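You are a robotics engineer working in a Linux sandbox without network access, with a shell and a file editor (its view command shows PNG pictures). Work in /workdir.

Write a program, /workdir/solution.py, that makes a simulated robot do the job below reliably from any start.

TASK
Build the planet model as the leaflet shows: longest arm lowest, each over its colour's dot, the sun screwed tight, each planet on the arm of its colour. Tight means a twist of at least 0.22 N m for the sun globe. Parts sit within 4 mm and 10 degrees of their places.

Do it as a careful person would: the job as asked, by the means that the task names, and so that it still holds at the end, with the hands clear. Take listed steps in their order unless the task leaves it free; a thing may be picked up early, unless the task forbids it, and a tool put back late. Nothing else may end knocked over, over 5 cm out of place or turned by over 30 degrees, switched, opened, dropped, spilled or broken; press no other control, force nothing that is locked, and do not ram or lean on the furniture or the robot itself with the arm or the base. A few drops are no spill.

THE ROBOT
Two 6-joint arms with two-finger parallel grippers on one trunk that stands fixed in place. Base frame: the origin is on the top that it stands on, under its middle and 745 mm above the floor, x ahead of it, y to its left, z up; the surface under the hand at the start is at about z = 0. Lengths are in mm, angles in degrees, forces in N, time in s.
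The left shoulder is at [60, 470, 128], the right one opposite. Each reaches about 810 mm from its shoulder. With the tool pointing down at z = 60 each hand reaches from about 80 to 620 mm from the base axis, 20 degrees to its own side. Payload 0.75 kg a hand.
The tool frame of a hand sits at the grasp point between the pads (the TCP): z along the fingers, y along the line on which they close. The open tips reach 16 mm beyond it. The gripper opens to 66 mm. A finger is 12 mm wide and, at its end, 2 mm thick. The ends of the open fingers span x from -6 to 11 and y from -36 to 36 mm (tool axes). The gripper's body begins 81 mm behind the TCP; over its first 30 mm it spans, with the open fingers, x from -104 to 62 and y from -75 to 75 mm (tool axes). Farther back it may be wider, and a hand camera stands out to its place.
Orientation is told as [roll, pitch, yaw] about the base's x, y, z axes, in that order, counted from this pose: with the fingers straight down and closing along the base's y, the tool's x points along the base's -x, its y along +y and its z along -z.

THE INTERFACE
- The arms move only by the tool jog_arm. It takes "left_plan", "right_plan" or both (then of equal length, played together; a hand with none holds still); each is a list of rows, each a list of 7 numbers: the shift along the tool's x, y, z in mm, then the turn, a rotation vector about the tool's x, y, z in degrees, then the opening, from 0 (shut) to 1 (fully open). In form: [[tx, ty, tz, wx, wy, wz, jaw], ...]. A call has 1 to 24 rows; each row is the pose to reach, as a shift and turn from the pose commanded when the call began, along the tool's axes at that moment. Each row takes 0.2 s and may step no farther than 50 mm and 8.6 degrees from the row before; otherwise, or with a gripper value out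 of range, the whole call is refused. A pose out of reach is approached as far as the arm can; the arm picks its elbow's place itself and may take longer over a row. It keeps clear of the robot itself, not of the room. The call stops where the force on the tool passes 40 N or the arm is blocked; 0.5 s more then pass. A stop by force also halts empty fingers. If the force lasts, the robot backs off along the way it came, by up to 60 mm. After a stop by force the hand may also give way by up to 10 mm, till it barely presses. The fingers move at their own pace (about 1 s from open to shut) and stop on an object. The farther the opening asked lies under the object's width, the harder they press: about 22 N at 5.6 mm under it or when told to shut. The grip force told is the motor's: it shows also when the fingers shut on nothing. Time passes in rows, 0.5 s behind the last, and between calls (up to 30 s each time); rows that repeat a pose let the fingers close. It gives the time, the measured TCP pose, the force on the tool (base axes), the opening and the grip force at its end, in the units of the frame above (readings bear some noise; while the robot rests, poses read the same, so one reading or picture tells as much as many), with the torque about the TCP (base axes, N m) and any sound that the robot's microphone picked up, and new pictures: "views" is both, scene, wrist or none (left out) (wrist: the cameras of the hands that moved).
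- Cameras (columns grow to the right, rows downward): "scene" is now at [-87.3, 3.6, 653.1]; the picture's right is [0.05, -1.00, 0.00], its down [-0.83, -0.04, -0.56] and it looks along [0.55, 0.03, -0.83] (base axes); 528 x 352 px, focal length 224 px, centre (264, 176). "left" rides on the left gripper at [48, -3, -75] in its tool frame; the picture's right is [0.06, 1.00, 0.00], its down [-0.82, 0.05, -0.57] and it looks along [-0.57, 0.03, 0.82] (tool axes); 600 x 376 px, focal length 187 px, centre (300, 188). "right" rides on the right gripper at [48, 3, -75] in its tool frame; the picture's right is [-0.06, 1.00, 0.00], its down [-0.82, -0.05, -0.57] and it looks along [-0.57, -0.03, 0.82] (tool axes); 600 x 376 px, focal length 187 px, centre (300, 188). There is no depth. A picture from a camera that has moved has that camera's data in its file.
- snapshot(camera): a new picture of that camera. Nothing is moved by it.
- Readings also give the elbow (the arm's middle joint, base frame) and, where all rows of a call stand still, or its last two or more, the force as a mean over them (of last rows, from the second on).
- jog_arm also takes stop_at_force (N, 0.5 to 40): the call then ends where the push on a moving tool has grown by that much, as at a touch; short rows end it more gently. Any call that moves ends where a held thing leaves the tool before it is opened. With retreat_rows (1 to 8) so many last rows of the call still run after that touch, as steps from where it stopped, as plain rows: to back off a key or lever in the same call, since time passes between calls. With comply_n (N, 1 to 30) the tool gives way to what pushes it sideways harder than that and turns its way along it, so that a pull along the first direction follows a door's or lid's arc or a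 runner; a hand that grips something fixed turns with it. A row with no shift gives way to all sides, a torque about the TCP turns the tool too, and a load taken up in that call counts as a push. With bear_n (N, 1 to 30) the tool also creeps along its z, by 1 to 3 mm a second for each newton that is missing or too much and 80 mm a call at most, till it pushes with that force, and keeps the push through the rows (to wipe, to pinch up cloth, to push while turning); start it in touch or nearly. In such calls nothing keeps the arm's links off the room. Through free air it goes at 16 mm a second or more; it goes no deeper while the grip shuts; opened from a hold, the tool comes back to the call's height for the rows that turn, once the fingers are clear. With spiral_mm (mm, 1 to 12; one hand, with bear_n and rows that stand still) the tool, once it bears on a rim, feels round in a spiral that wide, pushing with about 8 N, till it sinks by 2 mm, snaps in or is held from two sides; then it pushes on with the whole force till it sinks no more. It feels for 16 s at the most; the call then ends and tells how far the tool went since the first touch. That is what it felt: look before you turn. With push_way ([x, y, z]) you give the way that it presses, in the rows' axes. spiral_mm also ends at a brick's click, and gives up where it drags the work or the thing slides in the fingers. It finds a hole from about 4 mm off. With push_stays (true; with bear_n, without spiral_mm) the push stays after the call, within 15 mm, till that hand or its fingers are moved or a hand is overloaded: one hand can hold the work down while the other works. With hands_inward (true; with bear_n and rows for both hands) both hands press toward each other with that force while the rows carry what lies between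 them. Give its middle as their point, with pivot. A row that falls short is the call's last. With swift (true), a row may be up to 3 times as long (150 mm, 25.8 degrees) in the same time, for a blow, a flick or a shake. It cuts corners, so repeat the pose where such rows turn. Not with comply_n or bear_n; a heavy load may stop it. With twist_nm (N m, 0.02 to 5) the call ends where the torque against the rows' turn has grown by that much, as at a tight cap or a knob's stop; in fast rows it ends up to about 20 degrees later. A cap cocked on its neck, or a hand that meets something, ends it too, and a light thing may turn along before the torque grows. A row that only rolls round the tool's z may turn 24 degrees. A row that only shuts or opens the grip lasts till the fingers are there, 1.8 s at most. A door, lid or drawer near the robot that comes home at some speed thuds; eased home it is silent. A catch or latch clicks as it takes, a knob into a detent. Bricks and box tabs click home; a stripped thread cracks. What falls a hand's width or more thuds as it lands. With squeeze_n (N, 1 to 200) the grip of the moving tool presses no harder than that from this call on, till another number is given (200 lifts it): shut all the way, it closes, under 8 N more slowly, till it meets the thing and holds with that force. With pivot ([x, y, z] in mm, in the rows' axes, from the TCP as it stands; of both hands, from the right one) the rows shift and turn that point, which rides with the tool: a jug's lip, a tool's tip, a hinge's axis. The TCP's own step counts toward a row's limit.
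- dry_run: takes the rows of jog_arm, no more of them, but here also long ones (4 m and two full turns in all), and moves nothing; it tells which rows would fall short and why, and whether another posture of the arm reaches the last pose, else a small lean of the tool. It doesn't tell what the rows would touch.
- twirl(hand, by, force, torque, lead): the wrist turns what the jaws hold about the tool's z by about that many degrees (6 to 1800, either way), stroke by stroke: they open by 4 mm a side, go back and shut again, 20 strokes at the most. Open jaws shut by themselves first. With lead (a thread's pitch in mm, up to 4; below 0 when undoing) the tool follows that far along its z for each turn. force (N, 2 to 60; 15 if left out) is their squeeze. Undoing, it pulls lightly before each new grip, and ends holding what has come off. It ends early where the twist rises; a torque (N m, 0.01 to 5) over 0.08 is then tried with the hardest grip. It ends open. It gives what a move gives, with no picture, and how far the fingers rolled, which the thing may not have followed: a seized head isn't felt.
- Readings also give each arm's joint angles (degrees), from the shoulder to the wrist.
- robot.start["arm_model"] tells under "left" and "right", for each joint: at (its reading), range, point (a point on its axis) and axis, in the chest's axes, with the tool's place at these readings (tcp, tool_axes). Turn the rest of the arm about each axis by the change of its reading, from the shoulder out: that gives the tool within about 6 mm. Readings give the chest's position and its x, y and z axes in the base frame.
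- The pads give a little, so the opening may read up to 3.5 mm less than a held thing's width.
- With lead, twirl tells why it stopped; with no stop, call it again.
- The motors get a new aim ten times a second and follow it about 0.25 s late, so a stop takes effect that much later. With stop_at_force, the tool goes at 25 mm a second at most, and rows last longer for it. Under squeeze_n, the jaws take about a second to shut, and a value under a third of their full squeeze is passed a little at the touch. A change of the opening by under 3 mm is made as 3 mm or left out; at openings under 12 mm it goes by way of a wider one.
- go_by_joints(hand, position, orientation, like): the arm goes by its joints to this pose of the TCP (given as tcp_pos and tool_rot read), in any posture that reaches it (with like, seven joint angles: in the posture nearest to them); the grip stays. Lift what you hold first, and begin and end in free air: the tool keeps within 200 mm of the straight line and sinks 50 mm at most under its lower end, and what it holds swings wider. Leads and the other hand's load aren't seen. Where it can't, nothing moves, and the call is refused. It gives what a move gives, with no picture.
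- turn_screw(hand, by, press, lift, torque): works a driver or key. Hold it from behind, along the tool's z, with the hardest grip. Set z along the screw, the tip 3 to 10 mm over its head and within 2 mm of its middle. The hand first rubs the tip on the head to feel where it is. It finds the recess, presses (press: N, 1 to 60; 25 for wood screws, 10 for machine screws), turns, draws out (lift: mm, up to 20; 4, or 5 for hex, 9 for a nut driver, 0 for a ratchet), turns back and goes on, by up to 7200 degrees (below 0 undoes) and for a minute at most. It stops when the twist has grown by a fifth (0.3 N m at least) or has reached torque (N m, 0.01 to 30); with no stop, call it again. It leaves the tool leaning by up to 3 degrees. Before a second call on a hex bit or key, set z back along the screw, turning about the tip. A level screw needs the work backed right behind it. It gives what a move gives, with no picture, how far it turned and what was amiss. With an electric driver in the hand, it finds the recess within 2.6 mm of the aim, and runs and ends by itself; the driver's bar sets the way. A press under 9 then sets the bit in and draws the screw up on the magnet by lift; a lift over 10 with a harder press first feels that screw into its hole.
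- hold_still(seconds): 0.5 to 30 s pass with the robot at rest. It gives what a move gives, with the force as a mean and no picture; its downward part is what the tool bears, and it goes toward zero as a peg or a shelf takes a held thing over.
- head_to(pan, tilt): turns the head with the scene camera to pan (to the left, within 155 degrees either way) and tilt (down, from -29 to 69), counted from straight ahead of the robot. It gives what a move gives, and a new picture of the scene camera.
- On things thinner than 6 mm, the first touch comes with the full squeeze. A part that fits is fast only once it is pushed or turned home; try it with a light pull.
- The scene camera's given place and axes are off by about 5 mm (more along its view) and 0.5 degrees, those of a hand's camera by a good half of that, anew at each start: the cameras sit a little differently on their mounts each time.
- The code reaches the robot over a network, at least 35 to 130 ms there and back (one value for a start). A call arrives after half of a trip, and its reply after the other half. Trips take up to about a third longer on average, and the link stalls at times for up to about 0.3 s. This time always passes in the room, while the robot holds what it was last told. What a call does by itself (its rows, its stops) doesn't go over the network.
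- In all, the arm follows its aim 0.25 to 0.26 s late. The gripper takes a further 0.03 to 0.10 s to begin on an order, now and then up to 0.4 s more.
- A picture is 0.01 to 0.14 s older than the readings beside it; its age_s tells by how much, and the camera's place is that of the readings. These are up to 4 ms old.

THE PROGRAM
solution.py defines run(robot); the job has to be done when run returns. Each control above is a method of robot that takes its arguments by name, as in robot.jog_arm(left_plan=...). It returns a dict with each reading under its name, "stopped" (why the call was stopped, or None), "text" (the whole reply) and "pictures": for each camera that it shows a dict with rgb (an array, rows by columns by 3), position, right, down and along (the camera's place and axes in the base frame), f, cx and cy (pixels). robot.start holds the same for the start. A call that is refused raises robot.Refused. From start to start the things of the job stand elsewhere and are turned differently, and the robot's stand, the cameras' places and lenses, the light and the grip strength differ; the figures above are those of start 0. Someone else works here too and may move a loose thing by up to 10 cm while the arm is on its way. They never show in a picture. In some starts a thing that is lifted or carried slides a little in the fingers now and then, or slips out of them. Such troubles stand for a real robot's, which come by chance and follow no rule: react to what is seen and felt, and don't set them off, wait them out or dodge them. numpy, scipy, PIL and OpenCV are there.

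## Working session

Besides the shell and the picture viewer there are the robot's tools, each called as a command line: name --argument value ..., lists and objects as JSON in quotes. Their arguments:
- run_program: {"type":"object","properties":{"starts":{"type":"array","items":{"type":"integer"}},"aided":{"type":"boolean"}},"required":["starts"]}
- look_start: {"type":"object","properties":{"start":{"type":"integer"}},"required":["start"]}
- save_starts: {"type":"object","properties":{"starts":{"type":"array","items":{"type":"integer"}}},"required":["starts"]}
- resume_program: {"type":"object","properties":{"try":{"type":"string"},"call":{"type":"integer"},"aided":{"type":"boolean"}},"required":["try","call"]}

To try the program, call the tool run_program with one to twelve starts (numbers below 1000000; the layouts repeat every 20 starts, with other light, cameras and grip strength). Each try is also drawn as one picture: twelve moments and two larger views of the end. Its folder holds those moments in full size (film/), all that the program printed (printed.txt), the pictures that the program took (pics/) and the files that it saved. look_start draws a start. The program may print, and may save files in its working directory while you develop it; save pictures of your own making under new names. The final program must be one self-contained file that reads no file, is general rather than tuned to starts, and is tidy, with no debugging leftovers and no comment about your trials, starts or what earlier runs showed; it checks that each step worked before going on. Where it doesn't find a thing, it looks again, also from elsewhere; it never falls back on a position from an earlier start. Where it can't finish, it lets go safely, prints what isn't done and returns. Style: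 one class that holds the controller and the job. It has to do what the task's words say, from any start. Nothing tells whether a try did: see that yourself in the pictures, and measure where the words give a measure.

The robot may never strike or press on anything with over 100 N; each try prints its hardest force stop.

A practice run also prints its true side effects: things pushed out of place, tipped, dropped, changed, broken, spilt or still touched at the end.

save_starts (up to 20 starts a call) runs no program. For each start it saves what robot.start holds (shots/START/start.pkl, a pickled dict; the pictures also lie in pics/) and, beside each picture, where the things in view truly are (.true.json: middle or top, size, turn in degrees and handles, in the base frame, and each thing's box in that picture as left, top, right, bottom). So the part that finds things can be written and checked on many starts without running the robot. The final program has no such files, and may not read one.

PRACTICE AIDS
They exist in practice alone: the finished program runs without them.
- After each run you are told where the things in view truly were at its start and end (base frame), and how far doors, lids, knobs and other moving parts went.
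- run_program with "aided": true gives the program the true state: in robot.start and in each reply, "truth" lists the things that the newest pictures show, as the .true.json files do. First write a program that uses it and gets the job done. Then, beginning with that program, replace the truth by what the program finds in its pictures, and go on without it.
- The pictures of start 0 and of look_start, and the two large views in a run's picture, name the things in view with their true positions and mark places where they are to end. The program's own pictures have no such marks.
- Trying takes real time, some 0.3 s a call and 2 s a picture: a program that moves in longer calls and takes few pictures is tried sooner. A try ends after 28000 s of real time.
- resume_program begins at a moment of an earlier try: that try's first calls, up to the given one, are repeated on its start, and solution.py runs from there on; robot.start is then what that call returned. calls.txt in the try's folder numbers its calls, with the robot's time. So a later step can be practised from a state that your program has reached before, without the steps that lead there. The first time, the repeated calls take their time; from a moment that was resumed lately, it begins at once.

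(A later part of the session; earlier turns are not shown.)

View /workdir/tmp/m1.png

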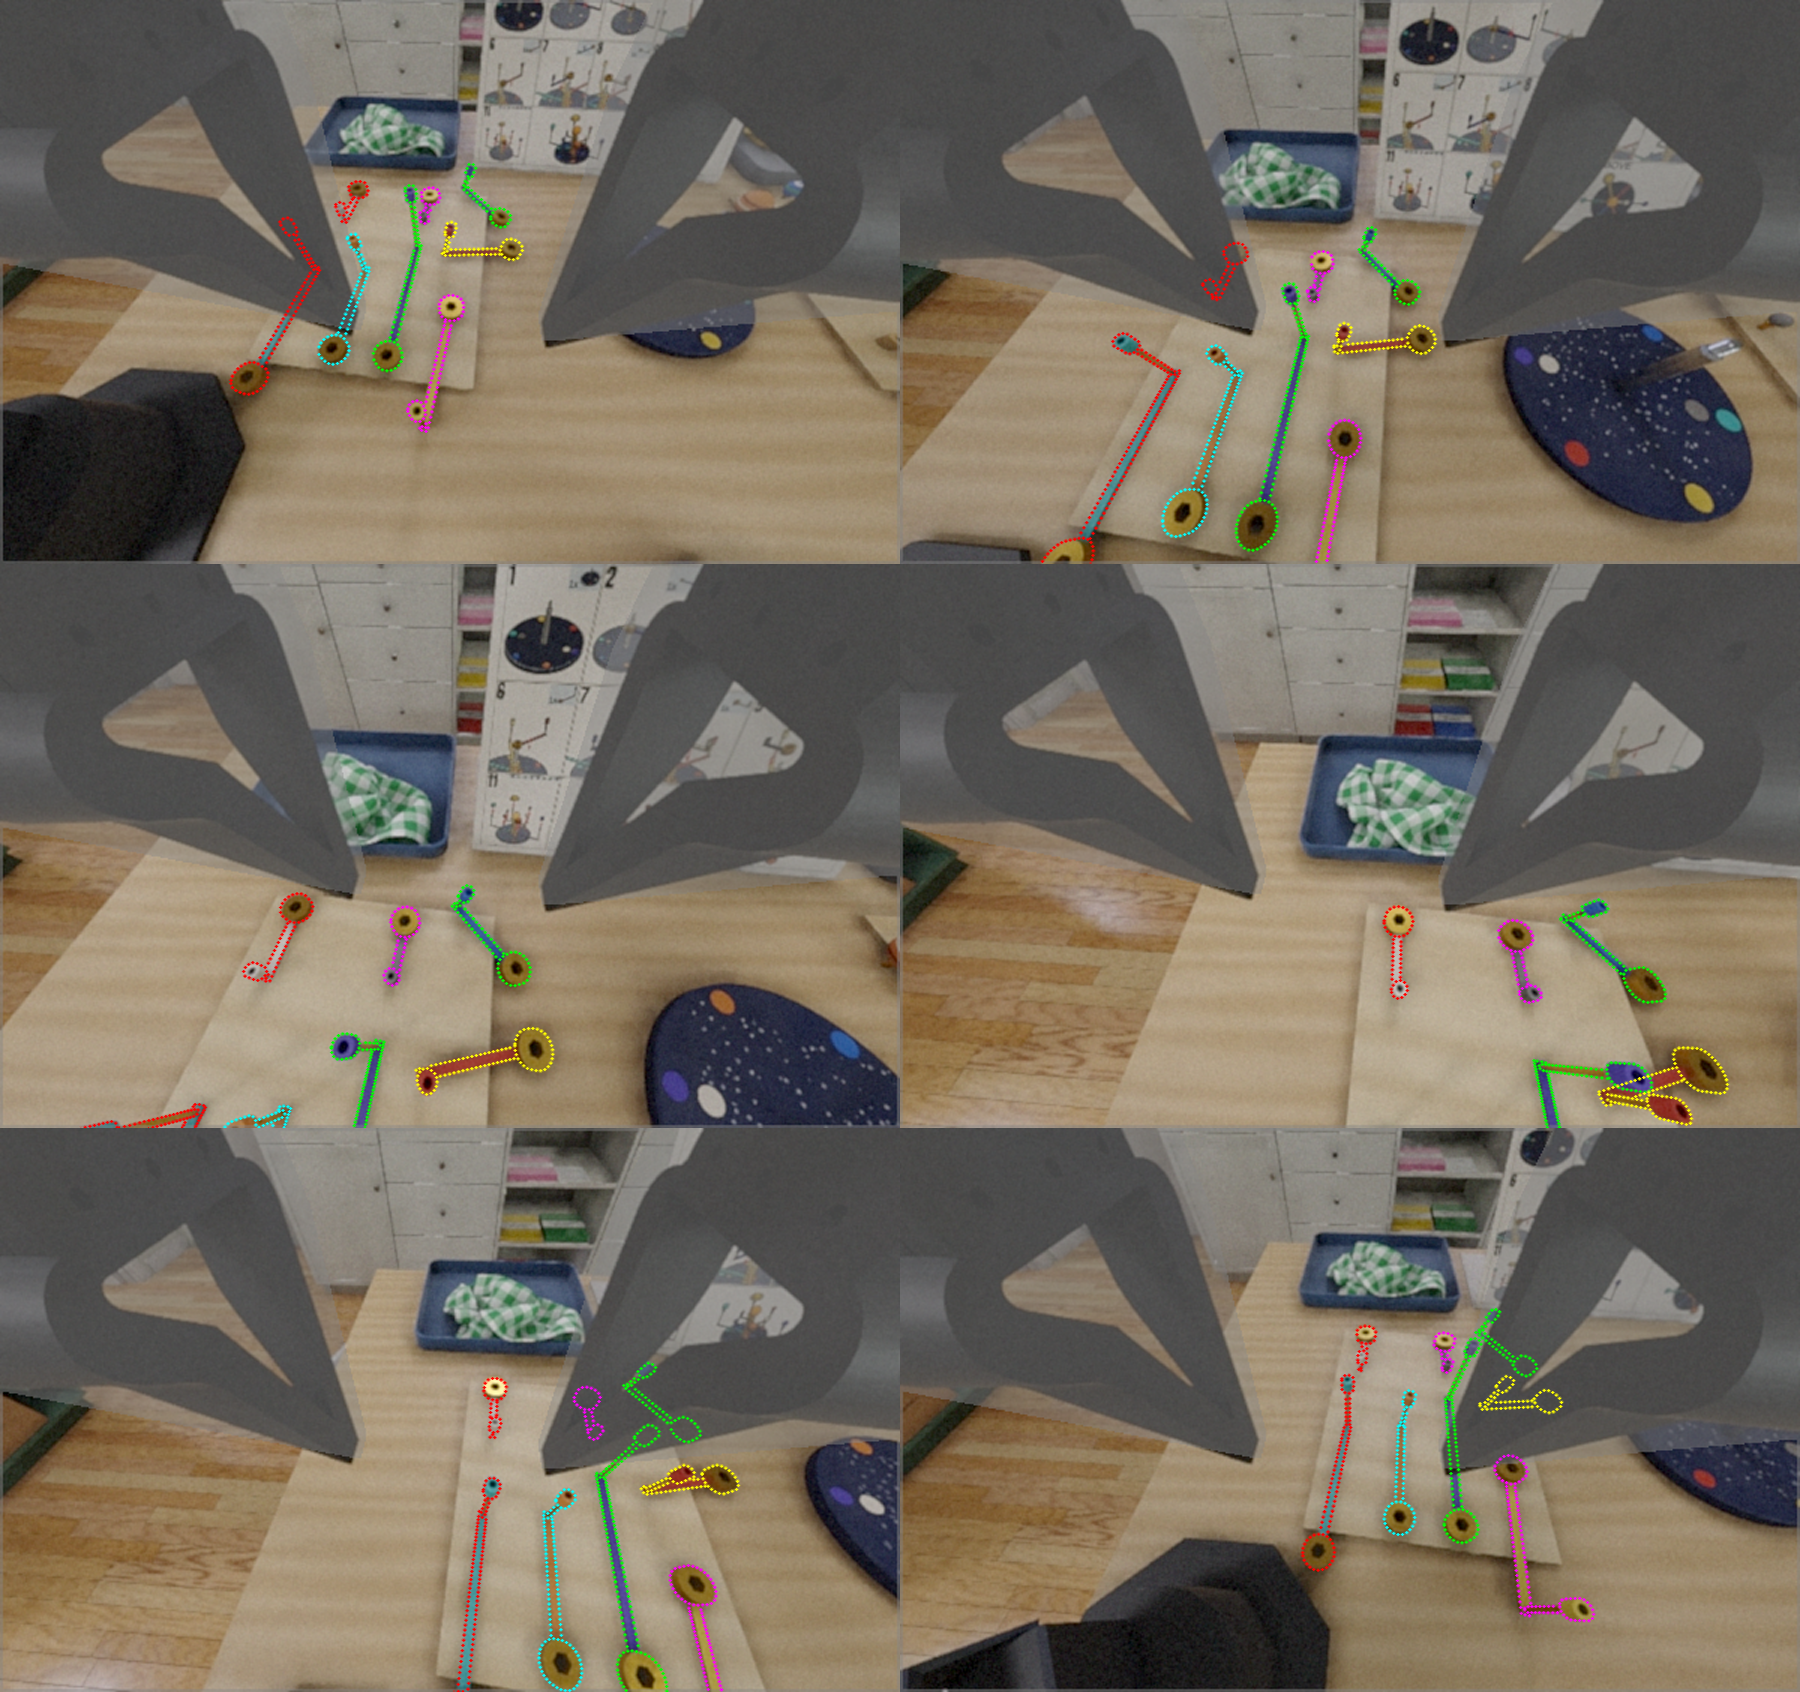

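```bash
cd /workdir; ls; ls src dev tmp data runs; cat src/00_head.py
```

```text
data
dev
mont.py
pics
runs
shots
solution.py
src
start0
tmp
data:
colours.pkl
s0.pkl
s10.pkl
s12.pkl
s13.pkl
s14.pkl
s16.pkl
s18.pkl
s19.pkl
s2.pkl
s3.pkl
s5.pkl
s9.pkl

dev:
__pycache__
devkit.py
ex.py
kin.py
lib.py
mkdata.py
pin.py
vis0.py

runs:
002_start1
003_start0
004_start0
004_start5
005_start1
005_start13
005_start5
005_start9
006_start1
006_start17
007_start1
008_start1
009_start1
010_start1
011_start1
012_start0
012_start10
012_start12
012_start13
012_start14
012_start16
012_start18
012_start19
012_start2
012_start3
012_start5
012_start9
013_start1

src:
00_head.py
10_motion.py
20_camera.py
30_parts.py

tmp:
a.png
all.png
an1.py
an2.py
an3.py
an4.py
an5.py
an6.py
b.png
c1.py
c2.py
c3.py
col0.py
d1.py
d2.py
fit0.py
m1.png
m2.png
p1.py
rect.py
res.pkl
res2.pkl
s0.png
s1.py
s2.py
s3.py
s4.py
"""Builds the planet model: eight arms on the post, the sun on top, a planet on each arm.

Lengths are in mm and angles in degrees. Poses are 4 x 4 matrices.
"""
import cv2
import numpy as np
from numpy.linalg import inv, norm
from scipy import ndimage
from scipy.optimize import least_squares
from scipy.spatial.transform import Rotation

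UP = np.array([0.0, 0.0, 1.0])
JOINTS = [0, 1, 3, 4, 5, 6]
# how far each joint misses its aim when it is nudged
JOINT_SCATTER = np.array([0.06, 0.12, 0.15, 0.1, 0.12, 0.12])
SHOULDER = {"left": np.array([60.0, 470.0, 128.0]), "right": np.array([60.0, -470.0, 128.0])}
# sections of a finger in the tool's axes: z, from x, to x, from y, to y (y from the pad outward)
FINGER = [(16, -4, 4, 0, 3), (-48, -26, 28, 2, 26), (-81, -21, 21, 2, 27)]

DISC_TOP = 18.0
POST_TOP = 119.0
DOT_RADIUS = 8.8
# colour: (direction on the disc, distance of the dot from the post, colour of the dot)
DOTS = {
    "purple": (0, 86, (60, 45, 120)), "teal": (180, 86, (55, 140, 135)),
    "yellow": (120, 86, (160, 140, 50)), "orange": (300, 86, (165, 95, 45)),
    "red": (60, 86, (150, 45, 35)), "blue": (240, 86, (35, 80, 150)),
    "white": (0, 62, (170, 165, 150)), "grey": (180, 62, (100, 95, 90)),
}

# colour: (distance from the hub to the cup, height of the cup's rim), lowest arm first
ARMS = {"purple": (156, 94.8), "teal": (140, 83.6), "yellow": (124, 72.5), "orange": (108, 61.3),
        "red": (92, 50.2), "blue": (79, 39.0), "white": (66, 27.9), "grey": (53, 16.7)}
HUB_RADIUS, HUB_HEIGHT = 13.9, 11.0
CUP_RADIUS, CUP_HEIGHT = 5.75, 14.0
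# colour: radius
GLOBES = {"purple": 13.4, "teal": 13.9, "yellow": 16.4, "orange": 19.5, "red": 8.9, "blue": 11.4, "white": 11.0,
          "grey": 7.5, "sun": 22.0}
PEG_LENGTH, NECK_LENGTH, RING_RADIUS = 12.0, 14.0, 27.0
# material: (hue, its spread, least saturation), with the disc's white dot as neutral
HUES = {"purple": (82, 11, 0.55), "teal": (178, 16, 0.35), "yellow": (-83.5, 5, 0.55), "orange": (-56, 8, 0.55),
        "red": (-11, 15, 0.5), "blue": (130, 16, 0.5), "brass": (-72, 17, 0.65), "sun": (-76, 7, 1.45)}


def rot(vector):
    """Rotation matrix of a rotation vector."""
    return cv2.Rodrigues(np.radians(np.asarray(vector, float)))[0]


def rotvec(matrix):
    """Rotation vector of a rotation matrix."""
    m = matrix[:3, :3]
    v = np.array([m[2, 1] - m[1, 2], m[0, 2] - m[2, 0], m[1, 0] - m[0, 1]]) / 2
    if np.trace(m) < -0.9:
        return np.degrees(cv2.Rodrigues(np.ascontiguousarray(m))[0].ravel())
    return np.degrees(v * np.arctan2(norm(v), (np.trace(m) - 1) / 2) / max(norm(v), 1e-12))


def frame(place=(0, 0, 0), turn=(0, 0, 0)):
    """Pose from a place and a rotation vector or matrix."""
    pose = np.eye(4)
    pose[:3, :3] = rot(turn) if np.ndim(turn) == 1 else turn
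    pose[:3, 3] = place
    return pose


def nudge(six):
    return frame(six[:3], six[3:6])


def apply(pose, points):
    return np.asarray(points, float) @ pose[:3, :3].T + pose[:3, 3]


def unit(vectors):
    vectors = np.asarray(vectors, float)
    return vectors / np.maximum(norm(vectors, axis=-1, keepdims=True), 1e-9)


def heading(angle):
    angle = np.radians(angle)
    return np.stack([np.cos(angle), np.sin(angle), 0 * angle], -1)


def azimuth(vector):
    return np.degrees(np.arctan2(vector[1], vector[0]))


def wrap(angle):
    return (angle + 180) % 360 - 180


def tool_turn(direction, lean):
    """Fingers down, then tipped toward `direction` by `lean`; the hand's camera trails behind."""
    return rot([0, 0, direction]) @ rot([0, -lean, 0]) @ np.diag([-1.0, 1.0, -1.0])


def soft(value, width):
    """A smooth step from 0 to 1 at value 0."""
    return 0.5 + 0.5 * np.tanh(value / width)


def across(direction):
    """Two unit vectors at right angles to a direction, or to each of many."""
    first = unit(np.cross(direction, [0.36, 0.48, -0.8]) + 1e-7)
    return np.stack([first, unit(np.cross(direction, first))], -2)


def upright(axis):
    """The smallest turn that takes the vertical to this axis."""
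    pivot = np.cross(UP, axis) + [1e-9, 0, 0]
    return rot(unit(pivot) * np.degrees(np.arctan2(norm(pivot), axis[2])))


def tilt(pose):
    return np.degrees(np.arccos(np.clip(pose[2, 2], -1, 1)))


def circle(radius, height=0.0, count=24):
    return heading(np.arange(count) * 360 / count) * radius + UP * height


def solids_of(part):
    """A part as convex solids (material, corners, radius of a ball); an earlier one hides a later one.

    An arm's origin is under its hub, with x toward its cup. A globe's is its centre, with its peg down.
    """
    kind, colour = part

    def rod(material, radius, low, high, x=0.0, count=24):
        return material, np.vstack([circle(radius, low, count), circle(radius, high, count)]) + [x, 0, 0], 0

    if kind == "arm":
        reach, height = ARMS[colour]
        bar = np.array([[x, y, z] for x in (10, reach + 3.7) for y in (-3.6, 3.6) for z in (0, 3)])
        return [rod(colour, CUP_RADIUS, height - CUP_HEIGHT, height, reach), rod("brass", 2, 3, height - 13, reach, 12),
                rod("brass", HUB_RADIUS, 0, HUB_HEIGHT, count=36), (colour, bar, 0)]
    radius = GLOBES[colour]
    ball = (colour, np.zeros((1, 3)), radius)
    if colour == "sun":
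        return [ball, rod("sun", 10, -radius - NECK_LENGTH, 0)]
    tip = -radius - PEG_LENGTH
    peg = ("brass", np.vstack([circle(3, -radius), circle(3, tip + 1), circle(2.2, tip)]), 0)
    if colour != "yellow":
        return [ball, peg]
    dome = [circle(radius * np.cos(angle), radius * np.sin(angle), 36) for angle in np.radians(np.arange(3, 90, 8))]
    return [(colour, np.vstack(dome), 0), rod(None, RING_RADIUS, -0.8, 0.8, count=36), ball, peg]


class Trouble(Exception):
    """A step could not be done."""


class PlanetModelBuilder:
    """The controller of both arms and the job that it does."""
```

```bash
cd /workdir; cat src/10_motion.py
```

```text
    def __init__(self, robot):
        self.robot = robot
        self.reading = robot.start
        self.chain, self.mount, self.first_angles, self.errors, self.white = {}, {}, {}, {}, {}
        self.command, self.jaw, self.drag = {}, {}, {}
        self.base = None
        self.things, self.done = {}, []
        for hand in SHOULDER:
            model = robot.start["arm_model"][hand]
            chest = np.array([0.0, 0.0, SHOULDER[hand][2]])
            axes = unit(np.array(model["axis"])[JOINTS])
            left, _, right = np.linalg.svd(np.array(model["tool_axes"]).T)
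            tool = frame(model["tcp"] + chest, left @ right)
            self.chain[hand] = (np.array(model["at"])[JOINTS], np.array(model["point"])[JOINTS] + chest,
                                axes, tool, np.array(model["range"])[JOINTS])
            self.mount[hand] = inv(tool) @ self.stated_camera(robot.start["pictures"][hand])
            # the joints' offsets (6), the arm's shift (3) and the camera's offset on its mount (6)
            self.errors[hand] = np.zeros(15)
            self.first_angles[hand] = self.command[hand] = self.joints(hand)
            self.jaw[hand] = 1.0
            self.drag[hand] = np.zeros((2, 6))

    # ------------------------------------------------------------------ kinematics

    def forward(self, hand, angles, jacobian=False):
        """Tool pose as the robot reckons it and, if asked, its change per degree of each joint."""
        rest, points, axes, tool, _ = self.chain[hand]
        pose, lines = np.eye(4), []
        for point, axis, angle in zip(points, axes, angles - rest):
            lines.append((pose[:3, :3] @ point + pose[:3, 3], pose[:3, :3] @ axis))
            turn = rot(axis * angle)
            pose = pose @ frame(point - turn @ point, turn)
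        pose = pose @ tool
        if not jacobian:
            return pose
        points, axes = np.array(lines).transpose(1, 0, 2)
        return pose, np.vstack([np.radians(np.cross(axes, pose[:3, 3] - points)).T, axes.T])

    def inverse(self, hand, pose, seed):
        """Joint angles near `seed` for which the robot reckons this pose; None if there are none."""
        angles = np.array(seed, float)
        for _ in range(25):
            now, jacobian = self.forward(hand, angles, True)
            error = np.r_[pose[:3, 3] - now[:3, 3], rotvec(pose[:3, :3] @ now[:3, :3].T)]
            if abs(error).max() < 1e-3:
                return angles
            step = np.linalg.lstsq(jacobian, error, rcond=1e-6)[0]
            angles += step * min(1.0, 30 / abs(step).max())
        return None

    def true_pose(self, hand, angles, errors=None):
        """Where the tool truly is at these joint readings."""
        errors = self.errors[hand] if errors is None else errors
        return frame(errors[6:9]) @ self.forward(hand, angles + errors[:6])

    def true_angles(self, hand, pose, seed):
        """Joint readings near `seed` at which the tool truly has this pose, or None."""
        errors = self.errors[hand]
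        angles = self.inverse(hand, frame(-errors[6:9]) @ pose, seed + errors[:6])
        return None if angles is None else angles - errors[:6]

    def posture(self, hand, pose, margin=6.0):
        """Joint readings for a true pose, elbow up and clear of the limits; None if it is out of reach."""
        wrist = pose[:3, 3] - 200 * pose[:3, 2] - SHOULDER[hand]
        if not (150 < norm(wrist[:2]) and 215 < norm(wrist) < 601 - 2 * margin):
            return None
        axes, limits = self.chain[hand][2], self.chain[hand][4]
        seed = np.array([azimuth(wrist) * axes[0, 2], 0, 90, 0, 80, 0])
        straight, jacobian = self.forward(hand, seed, True)
        left = straight[:3, :3].T @ pose[:3, :3]
        seed[5] = np.degrees(np.arctan2(left[1, 0] - left[0, 1], left[0, 0] + left[1, 1])) * (jacobian[3:, 5] @ straight[:3, 2])
        angles = self.true_angles(hand, pose, seed)
        if angles is None:
            return None
        angles = wrap(angles)
        inside = (angles > limits[:, 0] + margin) & (angles < limits[:, 1] - margin)
        return angles if inside.all() and angles[4] > 12 and abs(angles[3]) < 75 else None

    def joints(self, hand):
        """Joint readings, refined by the finer reading of the tool's pose."""
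        roll, pitch, yaw = self.reading[hand + "_tool_rot"]
        turn = rot([0, 0, yaw]) @ rot([0, pitch, 0]) @ rot([roll, 0, 0]) @ tool_turn(0, 0)
        coarse = np.array(self.reading[hand + "_joint angles"])[JOINTS]
        fine = self.inverse(hand, frame(self.reading[hand + "_tcp_pos"], turn), coarse)
        return coarse if fine is None else fine

    def tool(self, hand):
        return self.true_pose(hand, self.joints(hand))

    # ------------------------------------------------------------------ motion

    def dead_band(self, hand, angles):
        """How far a joint's command must lead it to move it down (first row) or up (second row)."""
        pose, jacobian = self.forward(hand, angles, True)
        weight = -np.degrees(jacobian[2] + np.cross(jacobian[3:].T, np.radians(-120 * pose[:3, 2]))[:, 2]) / 1000
        low = [-0.19, min(-5.1 * weight[1], -0.5), -0.9, -0.17 - 5 * weight[3], -0.3, -0.25]
        high = [0.16, -0.15, 0.05, 0.17 - 5 * weight[3], 0.28, 0.25]
        return np.array([low, high]) + self.drag[hand]

    def send(self, hand, commands, look=False, **options):
        """Plays a list of joint commands as rows of jog_arm."""
        rows, last = [], self.command[hand]
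        for angles in commands:
            step = inv(self.forward(hand, last)) @ self.forward(hand, angles)
            count = int(max(norm(step[:3, 3]) / 44, norm(rotvec(step)) / 7.8)) + 1
            rows += [last + (angles - last) * (i + 1) / count for i in range(count)]
            last = angles
        while rows:
            size = -(-len(rows) // -(-len(rows) // 22))
            batch, rows = rows[:size], rows[size:]
            origin = inv(self.forward(hand, self.command[hand]))
            steps = [origin @ self.forward(hand, angles) for angles in batch]
            plan = [[*map(float, step[:3, 3]), *map(float, rotvec(step)), float(self.jaw[hand])] for step in steps]
            views = "wrist" if look and not rows else "none"
            self.reading = self.robot.jog_arm(**{hand + "_plan": plan}, views=views, **options)
            self.command[hand] = batch[-1]
            if self.reading["stopped"]:
                self.after_stop(hand)
                return None
        return self.view(hand) if look else None

    def after_stop(self, hand):
        """After a stop the robot holds the hand about where it stands."""
        self.note("stopped", hand, self.reading["stopped"])
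        angles = self.joints(hand)
        self.command[hand] = angles + self.dead_band(hand, angles).mean(0)

    def follow(self, hand, path, look=False, rest=0, **options):
        """Takes the joints along a path, leading each one by its friction in the way that it goes."""
        now = self.joints(hand)
        lead, commands = self.command[hand] - now, []
        for index, angles in enumerate(path):
            low, high = self.dead_band(hand, angles)
            change = angles - now
            moving = abs(change) > 0.015
            before, lead = lead, np.where(moving, np.where(change > 0, high, low), np.clip(lead, low + 0.05, high - 0.05))
            if index == 0 and abs(lead - before).max() > 0.7:
                commands += [now + before + (lead - before) * share for share in (0.45, 0.8)]
            now = np.where(moving, angles, now)
            commands.append(now + lead)
        return self.send(hand, commands + commands[-1:] * rest, look, **options)

    def travel(self, hand, pose, look=False):
        """Goes to a pose by the joints, through free air."""
        goal, now = self.posture(hand, pose, 2.0), self.joints(hand)
        if goal is None:
            raise Trouble(f"the {hand} hand can't reach {np.round(pose[:3, 3])}")
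        way = np.array([self.forward(hand, now + (goal - now) * share)[:3, 3] for share in np.linspace(0, 1, 6)])
        turn = norm(rotvec(inv(self.forward(hand, now)) @ self.forward(hand, goal)))
        count = int(max(norm(np.diff(way, axis=0), axis=1).sum() / 32, abs(goal - now).max() / 7, turn / 6.5)) + 1
        shares = np.r_[np.linspace(0, 1, count + 1)[1:-1], 1 - 0.4 / count, 1 - 0.1 / count, 1]
        return self.follow(hand, [now + (goal - now) * share for share in shares], look, rest=1)

    def glide(self, hand, pose, step=10.0, look=False, **options):
        """Goes to a pose in a straight line, `step` mm a row."""
        start, angles = self.tool(hand), self.joints(hand)
        shift, turn = pose[:3, 3] - start[:3, 3], rotvec(pose[:3, :3] @ start[:3, :3].T)
        count = int(max(norm(shift) / step, norm(turn) / min(6, step))) + 1
        shares = np.linspace(0, 1, count + 1)[1:]
        if norm(shift) / count > 3:
            shares = np.r_[shares[:-1], 1 - 0.4 / count, 1 - 0.12 / count, 1]
        path = []
        for share in shares:
            angles = self.true_angles(hand, frame(start[:3, 3] + shift * share, rot(turn * share) @ start[:3, :3]), angles)
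            if angles is None:
                raise Trouble(f"the {hand} hand can't reach {np.round(pose[:3, 3])}")
            path.append(angles)
        return self.follow(hand, path, look, **options)

    def point_jacobian(self, hand, point):
        """Change of a point of the tool, and of the tool's turn, per degree of each joint."""
        tool, jacobian = self.forward(hand, self.joints(hand) + self.errors[hand][:6], True)
        jacobian[:3] += np.radians(np.cross(jacobian[3:].T, tool[:3, :3] @ np.asarray(point, float))).T
        return jacobian

    def settle(self, hand, pose, point=(0, 0, 0), within=0.35, height=1.5, turn=1.0, tries=6):
        """Creeps until a point of the tool lies where `pose` puts it; returns what is left, level."""
        scale = np.array([1 / within, 1 / within, 1 / height, 1 / turn, 1 / turn, 1 / turn])
        for attempt in range(tries + 1):
            now, tool = self.joints(hand), self.tool(hand)
            error = np.r_[apply(pose, point) - apply(tool, point), rotvec(pose[:3, :3] @ tool[:3, :3].T)]
            if attempt == tries or max(norm((error * scale)[:2]), abs(error * scale)[2:].max()) < 1:
                break
            jacobian = self.point_jacobian(hand, point) * scale[:, None]
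            best = (np.inf, None)
            for free in np.array(np.meshgrid(*[[False, True]] * 6)).reshape(6, -1).T[1:]:
                change = np.zeros(6)
                change[free] = np.linalg.lstsq(jacobian[:, free], error * scale, rcond=None)[0]
                scatter = (norm(jacobian, axis=0) * JOINT_SCATTER)[free]
                cost = norm(jacobian @ change - error * scale) ** 2 + 0.4 * norm(scatter) ** 2
                best = min(best, (cost, change), key=lambda pair: pair[0])
            self.follow(hand, [now + best[1]])
            self.learn_drag(hand, now, best[1])
        return norm(error[:2])

    def learn_drag(self, hand, before, wanted):
        """Corrects the dead band by what a small free move of the joints fell short or overshot."""
        missed = wanted - (self.joints(hand) - before)
        for joint in np.nonzero(abs(wanted) > 0.015)[0]:
            side = int(wanted[joint] > 0)
            self.drag[hand][side, joint] += np.clip(0.5 * missed[joint], -0.1, 0.1)
        self.drag[hand] = np.clip(self.drag[hand], -0.4, 0.4)

    def sink(self, hand, depth, point=(0, 0, 0), step=1.0, **options):
        """Lowers a point of the tool by the shoulder alone, which leaves it in line; returns its height."""
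        now, slope = self.joints(hand), self.point_jacobian(hand, point)[2, 1]
        count = int(abs(depth) / step) + 1
        self.follow(hand, [now - np.eye(6)[1] * depth / slope * share for share in np.linspace(0, 1, count + 1)[1:]], **options)
        return apply(self.tool(hand), point)[2]

    def grip(self, hand, opening, look=False, **options):
        """Sets the fingers' opening in mm and returns what they reached."""
        self.jaw[hand] = float(np.clip(opening / 66, 0, 1))
        self.send(hand, [self.command[hand]] * 2, look, **options)
        return self.reading[hand + "_gripper_width"]

    def note(self, *words):
        pass
```

```bash
cd /workdir; cat src/20_camera.py
```

```text
    # ------------------------------------------------------------------ cameras

    @staticmethod
    def stated_camera(picture):
        left, _, right = np.linalg.svd(np.array([picture["right"], picture["down"], picture["along"]]).T)
        return frame(picture["position"], left @ right)

    def view(self, camera):
        """The newest picture of a camera, with the joint readings that go with it."""
        picture = self.reading["pictures"][camera]
        view = {"camera": camera, "image": picture["rgb"].astype(np.float32), "f": picture["f"],
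                "middle": np.array([picture["cx"], picture["cy"]]) - 0.5, "pose": self.stated_camera(picture)}
        if camera != "scene":
            view["angles"] = self.inverse(camera, view["pose"] @ inv(self.mount[camera]), self.joints(camera))
            view["width"] = self.reading[camera + "_gripper_width"]
            self.place_view(view)
        return view

    def place_view(self, view):
        hand = view["camera"]
        view["tool"] = self.true_pose(hand, view["angles"])
        view["pose"] = view["tool"] @ self.mount[hand] @ nudge(self.errors[hand][9:])

    def look(self, camera):
        self.reading = {**self.reading, **self.robot.snapshot(camera=camera)}
        return self.view(camera)

    @staticmethod
    def project(view, points):
        local = (np.asarray(points) - view["pose"][:3, 3]) @ view["pose"][:3, :3]
        return local[..., :2] / np.maximum(local[..., 2:], 1.0) * view["f"] + view["middle"]

    @staticmethod
    def rays(view, pixels):
        flat = (np.asarray(pixels, float) - view["middle"]) / view["f"]
        return unit(np.concatenate([flat, np.ones(flat.shape[:-1] + (1,))], -1) @ view["pose"][:3, :3].T)

    def on_level(self, view, pixels, height):
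        """Where the rays through these pixels meet a level plane."""
        rays, eye = self.rays(view, pixels), view["pose"][:3, 3]
        return eye + rays * (height - eye[2]) / np.minimum(rays[..., 2:], -0.02)

    @staticmethod
    def sample(image, pixels):
        """Values of a picture at sub-pixel places; NaN outside it."""
        flat = pixels.reshape(-1, 2)[:, ::-1].T
        layers = image.reshape(image.shape[:2] + (-1,))
        values = [ndimage.map_coordinates(layers[..., i], flat, order=1, cval=np.nan) for i in range(layers.shape[2])]
        return np.stack(values, -1).reshape(pixels.shape[:-1] + image.shape[2:])

    # ------------------------------------------------------------------ the base

    @staticmethod
    def dot_places():
        return np.array([heading(angle) * radius + UP * DISC_TOP for angle, radius, _ in DOTS.values()])

    def search_base(self, view, near, span):
        """Rough pose of the base within `span` of a place, by its dark disc and its ring of dots."""
        cell, half = 2.0, span + 110
        grid = np.mgrid[-half:half:cell, -half:half:cell]
        points = np.stack([near[0] + grid[1], near[1] + grid[0], np.full_like(grid[0], DISC_TOP)], -1)
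        plan = cv2.GaussianBlur(np.nan_to_num(self.sample(view["image"], self.project(view, points))), (0, 0), 1.2)
        red, blue, top = plan[..., 0], plan[..., 2], plan.max(2)
        navy = (blue > red * 1.15 + 1) & (top < 95) & (blue > 16)
        wood = (red > blue * 1.2) & (top > 45)
        if navy.sum() < 500:
            return None
        radius = np.hypot(*np.mgrid[-55:56, -55:56]) * cell
        disc = cv2.filter2D(np.float32(navy - 1.5 * wood), -1, np.float32(radius < 97), borderType=0)
        disc += 2 * cv2.filter2D(np.float32(1.0 * wood - navy), -1, np.float32(radius > 101), borderType=0) * 0.5
        row, column = np.unravel_index(disc.argmax(), disc.shape)
        ground = np.median(plan[navy], 0)
        shade = plan / (plan.sum(2, keepdims=True) + 1e-3)
        bright = np.clip(norm(plan - ground, axis=2) / 40, 0, 1) * (top > 1.3 * ground.max())
        around = cv2.blur(np.float32(navy), (15, 15))
        maps = [np.pad(cv2.dilate(np.float32(bright * np.minimum(around * 3, 1) * np.exp(
            -(norm(shade - np.array(colour) / sum(colour), axis=2) / 0.1) ** 2)), np.ones((3, 3))), 60)
            for _, _, colour in DOTS.values()]
        best = (0, None)
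        for angle in range(0, 360, 2):
            cells = np.round(self.dot_places() @ rot([0, 0, angle]).T / cell).astype(int)
            score = sum(m[row + y + 50:row + y + 71, column + x + 50:column + x + 71] for m, (x, y, _) in zip(maps, cells))
            score = cv2.GaussianBlur(score, (0, 0), 1)
            if score.max() > best[0]:
                y, x = np.unravel_index(score.argmax(), score.shape)
                place = [near[0] - half + (column + x - 10) * cell, near[1] - half + (row + y - 10) * cell, 0]
                best = (score.max(), frame(place, [0, 0, angle]))
        return best[1] if best[0] > 1.5 else None

    def find_dots(self, view, base, reach):
        """Indices and exact pixels of the dots that show, searched within `reach` of where `base` puts them."""
        spokes = heading(np.arange(0, 360, 15.0))
        radii = np.arange(DOT_RADIUS - reach, DOT_RADIUS + reach, 0.25)
        basis, every = np.c_[spokes[:, :2], np.ones(len(spokes))], np.arange(len(spokes))
        indices, pixels = [], []
        for index, middle in enumerate(self.dot_places()):
            good = np.zeros(1)
            for _ in range(2):
                lines = self.sample(view["image"], self.project(view, apply(base, middle + radii[:, None] * spokes[:, None])))
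                if np.isnan(lines).any():
                    good = np.zeros(1)
                    break
                inner = np.median(lines[:, :3].reshape(-1, 3), 0)
                outer = np.median(lines[:, -8:-4].reshape(-1, 3), 0)
                share = (lines - outer) @ (inner - outer) / (norm(inner - outer) ** 2 + 1e-6)
                edge = np.argmax(share < 0.5, 1)
                good = (edge > 2) & (edge < len(radii) - 7) & (norm(inner - outer) > 20)
                edge = np.clip(edge, 1, len(radii) - 7)
                good &= norm(lines[every, edge + 6] - outer, axis=1) < 0.3 * norm(inner - outer)
                if good.sum() < 10:
                    break
                found = radii[edge] - 0.25 * (0.5 - share[every, edge]) / (share[every, edge - 1] - share[every, edge] + 1e-9)
                for _ in range(3):
                    circle = np.linalg.lstsq(basis[good], found[good], rcond=None)[0]
                    miss = abs(found - basis @ circle)
                    good &= miss < max(0.35, 2.5 * np.median(miss[good]))
                middle = middle + [circle[0], circle[1], 0]
            if good.sum() >= 14 and abs(circle[2] - DOT_RADIUS) < 0.9:
                indices.append(index)
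                pixels.append(self.project(view, apply(base, middle)))
        return np.array(indices, int), np.array(pixels).reshape(-1, 2)

    def sight_base(self, view, guess, tilt=0.02):
        """Fits the base to the dots in one picture; returns its pose there and the dots, or None."""
        pose = guess
        for reach in (7, 5, 4):
            indices, pixels = self.find_dots(view, pose, reach)
            if len(indices) < 3:
                return None
            dots = self.dot_places()[indices]

            def misses(six):
                seen = self.project(view, apply(guess @ nudge(six), dots)) - pixels
                return np.r_[seen.ravel(), six * [0.002, 0.002, tilt / 3, tilt, tilt, 0.002]]

            fit = least_squares(misses, np.zeros(6), loss="soft_l1", f_scale=0.2)
            pose = guess @ nudge(fit.x)
        good = norm(fit.fun[:-6].reshape(-1, 2), axis=1) < 0.5
        return (pose, indices[good], pixels[good]) if good.sum() >= 3 else None

    def solve_calibration(self, hand, sightings):
        """Fits the arm's errors and the base's places to sightings of the dots; returns cost, errors and last place."""
        guesses = {sighting["stand"]: sighting["base"] for sighting in sightings}
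        spread = np.r_[0.6, 0.6, 0.6, 3, 3, 3, 15, 15, 15, 3, 3, 4, 0.35, 0.35, 0.35, np.full(3 * len(guesses), 80)]
        first = self.forward(hand, self.first_angles[hand])

        def base_of(values, stand):
            x, y, yaw = values[15 + 3 * stand:][:3]
            return frame(guesses[stand][:3, 3] * [1, 1, 0] + [x, y, 0], [0, 0, azimuth(guesses[stand][:3, 0]) + yaw])

        def misses(values):
            out = [values / spread, (self.true_pose(hand, self.first_angles[hand], values) - first)[:3, 3] / 3]
            for sighting in sightings:
                pose = self.true_pose(hand, sighting["angles"], values) @ self.mount[hand] @ nudge(values[9:15])
                dots = apply(base_of(values, sighting["stand"]), self.dot_places()[sighting["dots"]])
                out.append((self.project({**sighting, "pose": pose}, dots) - sighting["pixels"]).ravel() / 0.2)
            return np.concatenate(out)

        start = np.r_[self.errors[hand], np.zeros(3 * len(guesses))]
        fit = least_squares(misses, least_squares(misses, start, x_scale=spread, max_nfev=6).x,
                            loss="soft_l1", f_scale=2.0, x_scale=spread, max_nfev=8)
        return 2 * fit.cost, fit.x[:15], base_of(fit.x, sightings[-1]["stand"])

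    def park(self, hand):
        self.travel(hand, frame([330, np.sign(SHOULDER[hand][1]) * 420, 290], tool_turn(0, 0)))

    def take_command(self, hand):
        """Sends a hand to its parking place by an absolute order, so that its command is known exactly."""
        pose = frame([330, np.sign(SHOULDER[hand][1]) * 420, 290], tool_turn(0, 0))
        self.reading = self.robot.go_by_joints(hand=hand, position=pose[:3, 3].tolist(), orientation=[0, 0, 0])
        self.command[hand] = self.inverse(hand, pose, self.joints(hand))

    def calibrate(self, hand):
        """Looks at the base from several sides and postures to learn where the hand and its camera truly are."""
        sightings, cost = [], 0.0
        # turn of the view, its slant from the vertical, its distance, and the sideways tip of the hand
        for turn, slant, distance, tip in ((0, 30, 330, 0), (-55, 25, 300, 10), (-100, 15, 270, -8), (-30, 45, 330, -15),
                                           (0, 15, 260, 0), (35, 45, 330, 15), (100, 15, 270, 8), (55, 25, 300, -10)):
            middle = self.base[:3, 3]
            direction = azimuth(middle - SHOULDER[hand]) + turn
            eye = middle + distance * (UP * np.cos(np.radians(slant)) - heading(direction) * np.sin(np.radians(slant)))
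            for back in range(0, 200, 20):
                place = eye - back * unit((middle - SHOULDER[hand]) * [1, 1, 0])
                sight = unit(middle - place)
                side = unit(np.cross(sight, heading(direction)))
                aim = frame(place, np.c_[-side, np.cross(sight, -side), sight]) @ frame(turn=[-18, 0, 0])
                pose = aim @ frame(turn=[0, 0, tip]) @ inv(self.mount[hand])
                if self.posture(hand, pose) is not None:
                    break
            else:
                continue
            view = self.travel(hand, pose, look=True)
            sightings, cost = self.add_sighting(view, sightings, cost)
        if len(sightings) < 4:
            raise Trouble(f"the {hand} camera doesn't see the base")
        self.white[hand] = np.nanmedian([sighting["white"] for sighting in sightings], 0)

    def add_sighting(self, view, sightings, cost):
        """Takes a picture of the base into the calibration, allowing that the base may have been moved."""
        hand, rough = view["camera"], self.search_base(view, self.base[:3, 3], 140)
        seen = None if rough is None else self.sight_base(view, rough)
        if not seen or len(seen[1]) < 4:
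            self.note("no sighting", hand)
            return sightings, cost
        colours = dict(zip(seen[1], self.sample(cv2.blur(view["image"], (3, 3)), seen[2])))
        new = {**view, "image": None, "base": seen[0], "dots": seen[1], "pixels": seen[2],
               "white": colours.get(list(DOTS).index("white"), np.full(3, np.nan))}
        stand = sightings[-1]["stand"] if sightings else 0
        choices = [sightings + [{**new, "stand": stand}]]
        fits = [self.solve_calibration(hand, choices[0])]
        if sightings and fits[0][0] > cost + 80:
            choices.append(sightings + [{**new, "stand": stand + 1}])
            fits.append(self.solve_calibration(hand, choices[1]))
        pick = int(len(fits) > 1 and fits[1][0] < fits[0][0] - 60)
        cost, self.errors[hand], self.base = fits[pick]
        self.note("sighting", hand, len(seen[1]), [round(fit[0]) for fit in fits], self.base[:2, 3], self.errors[hand])
        return choices[pick], cost
```

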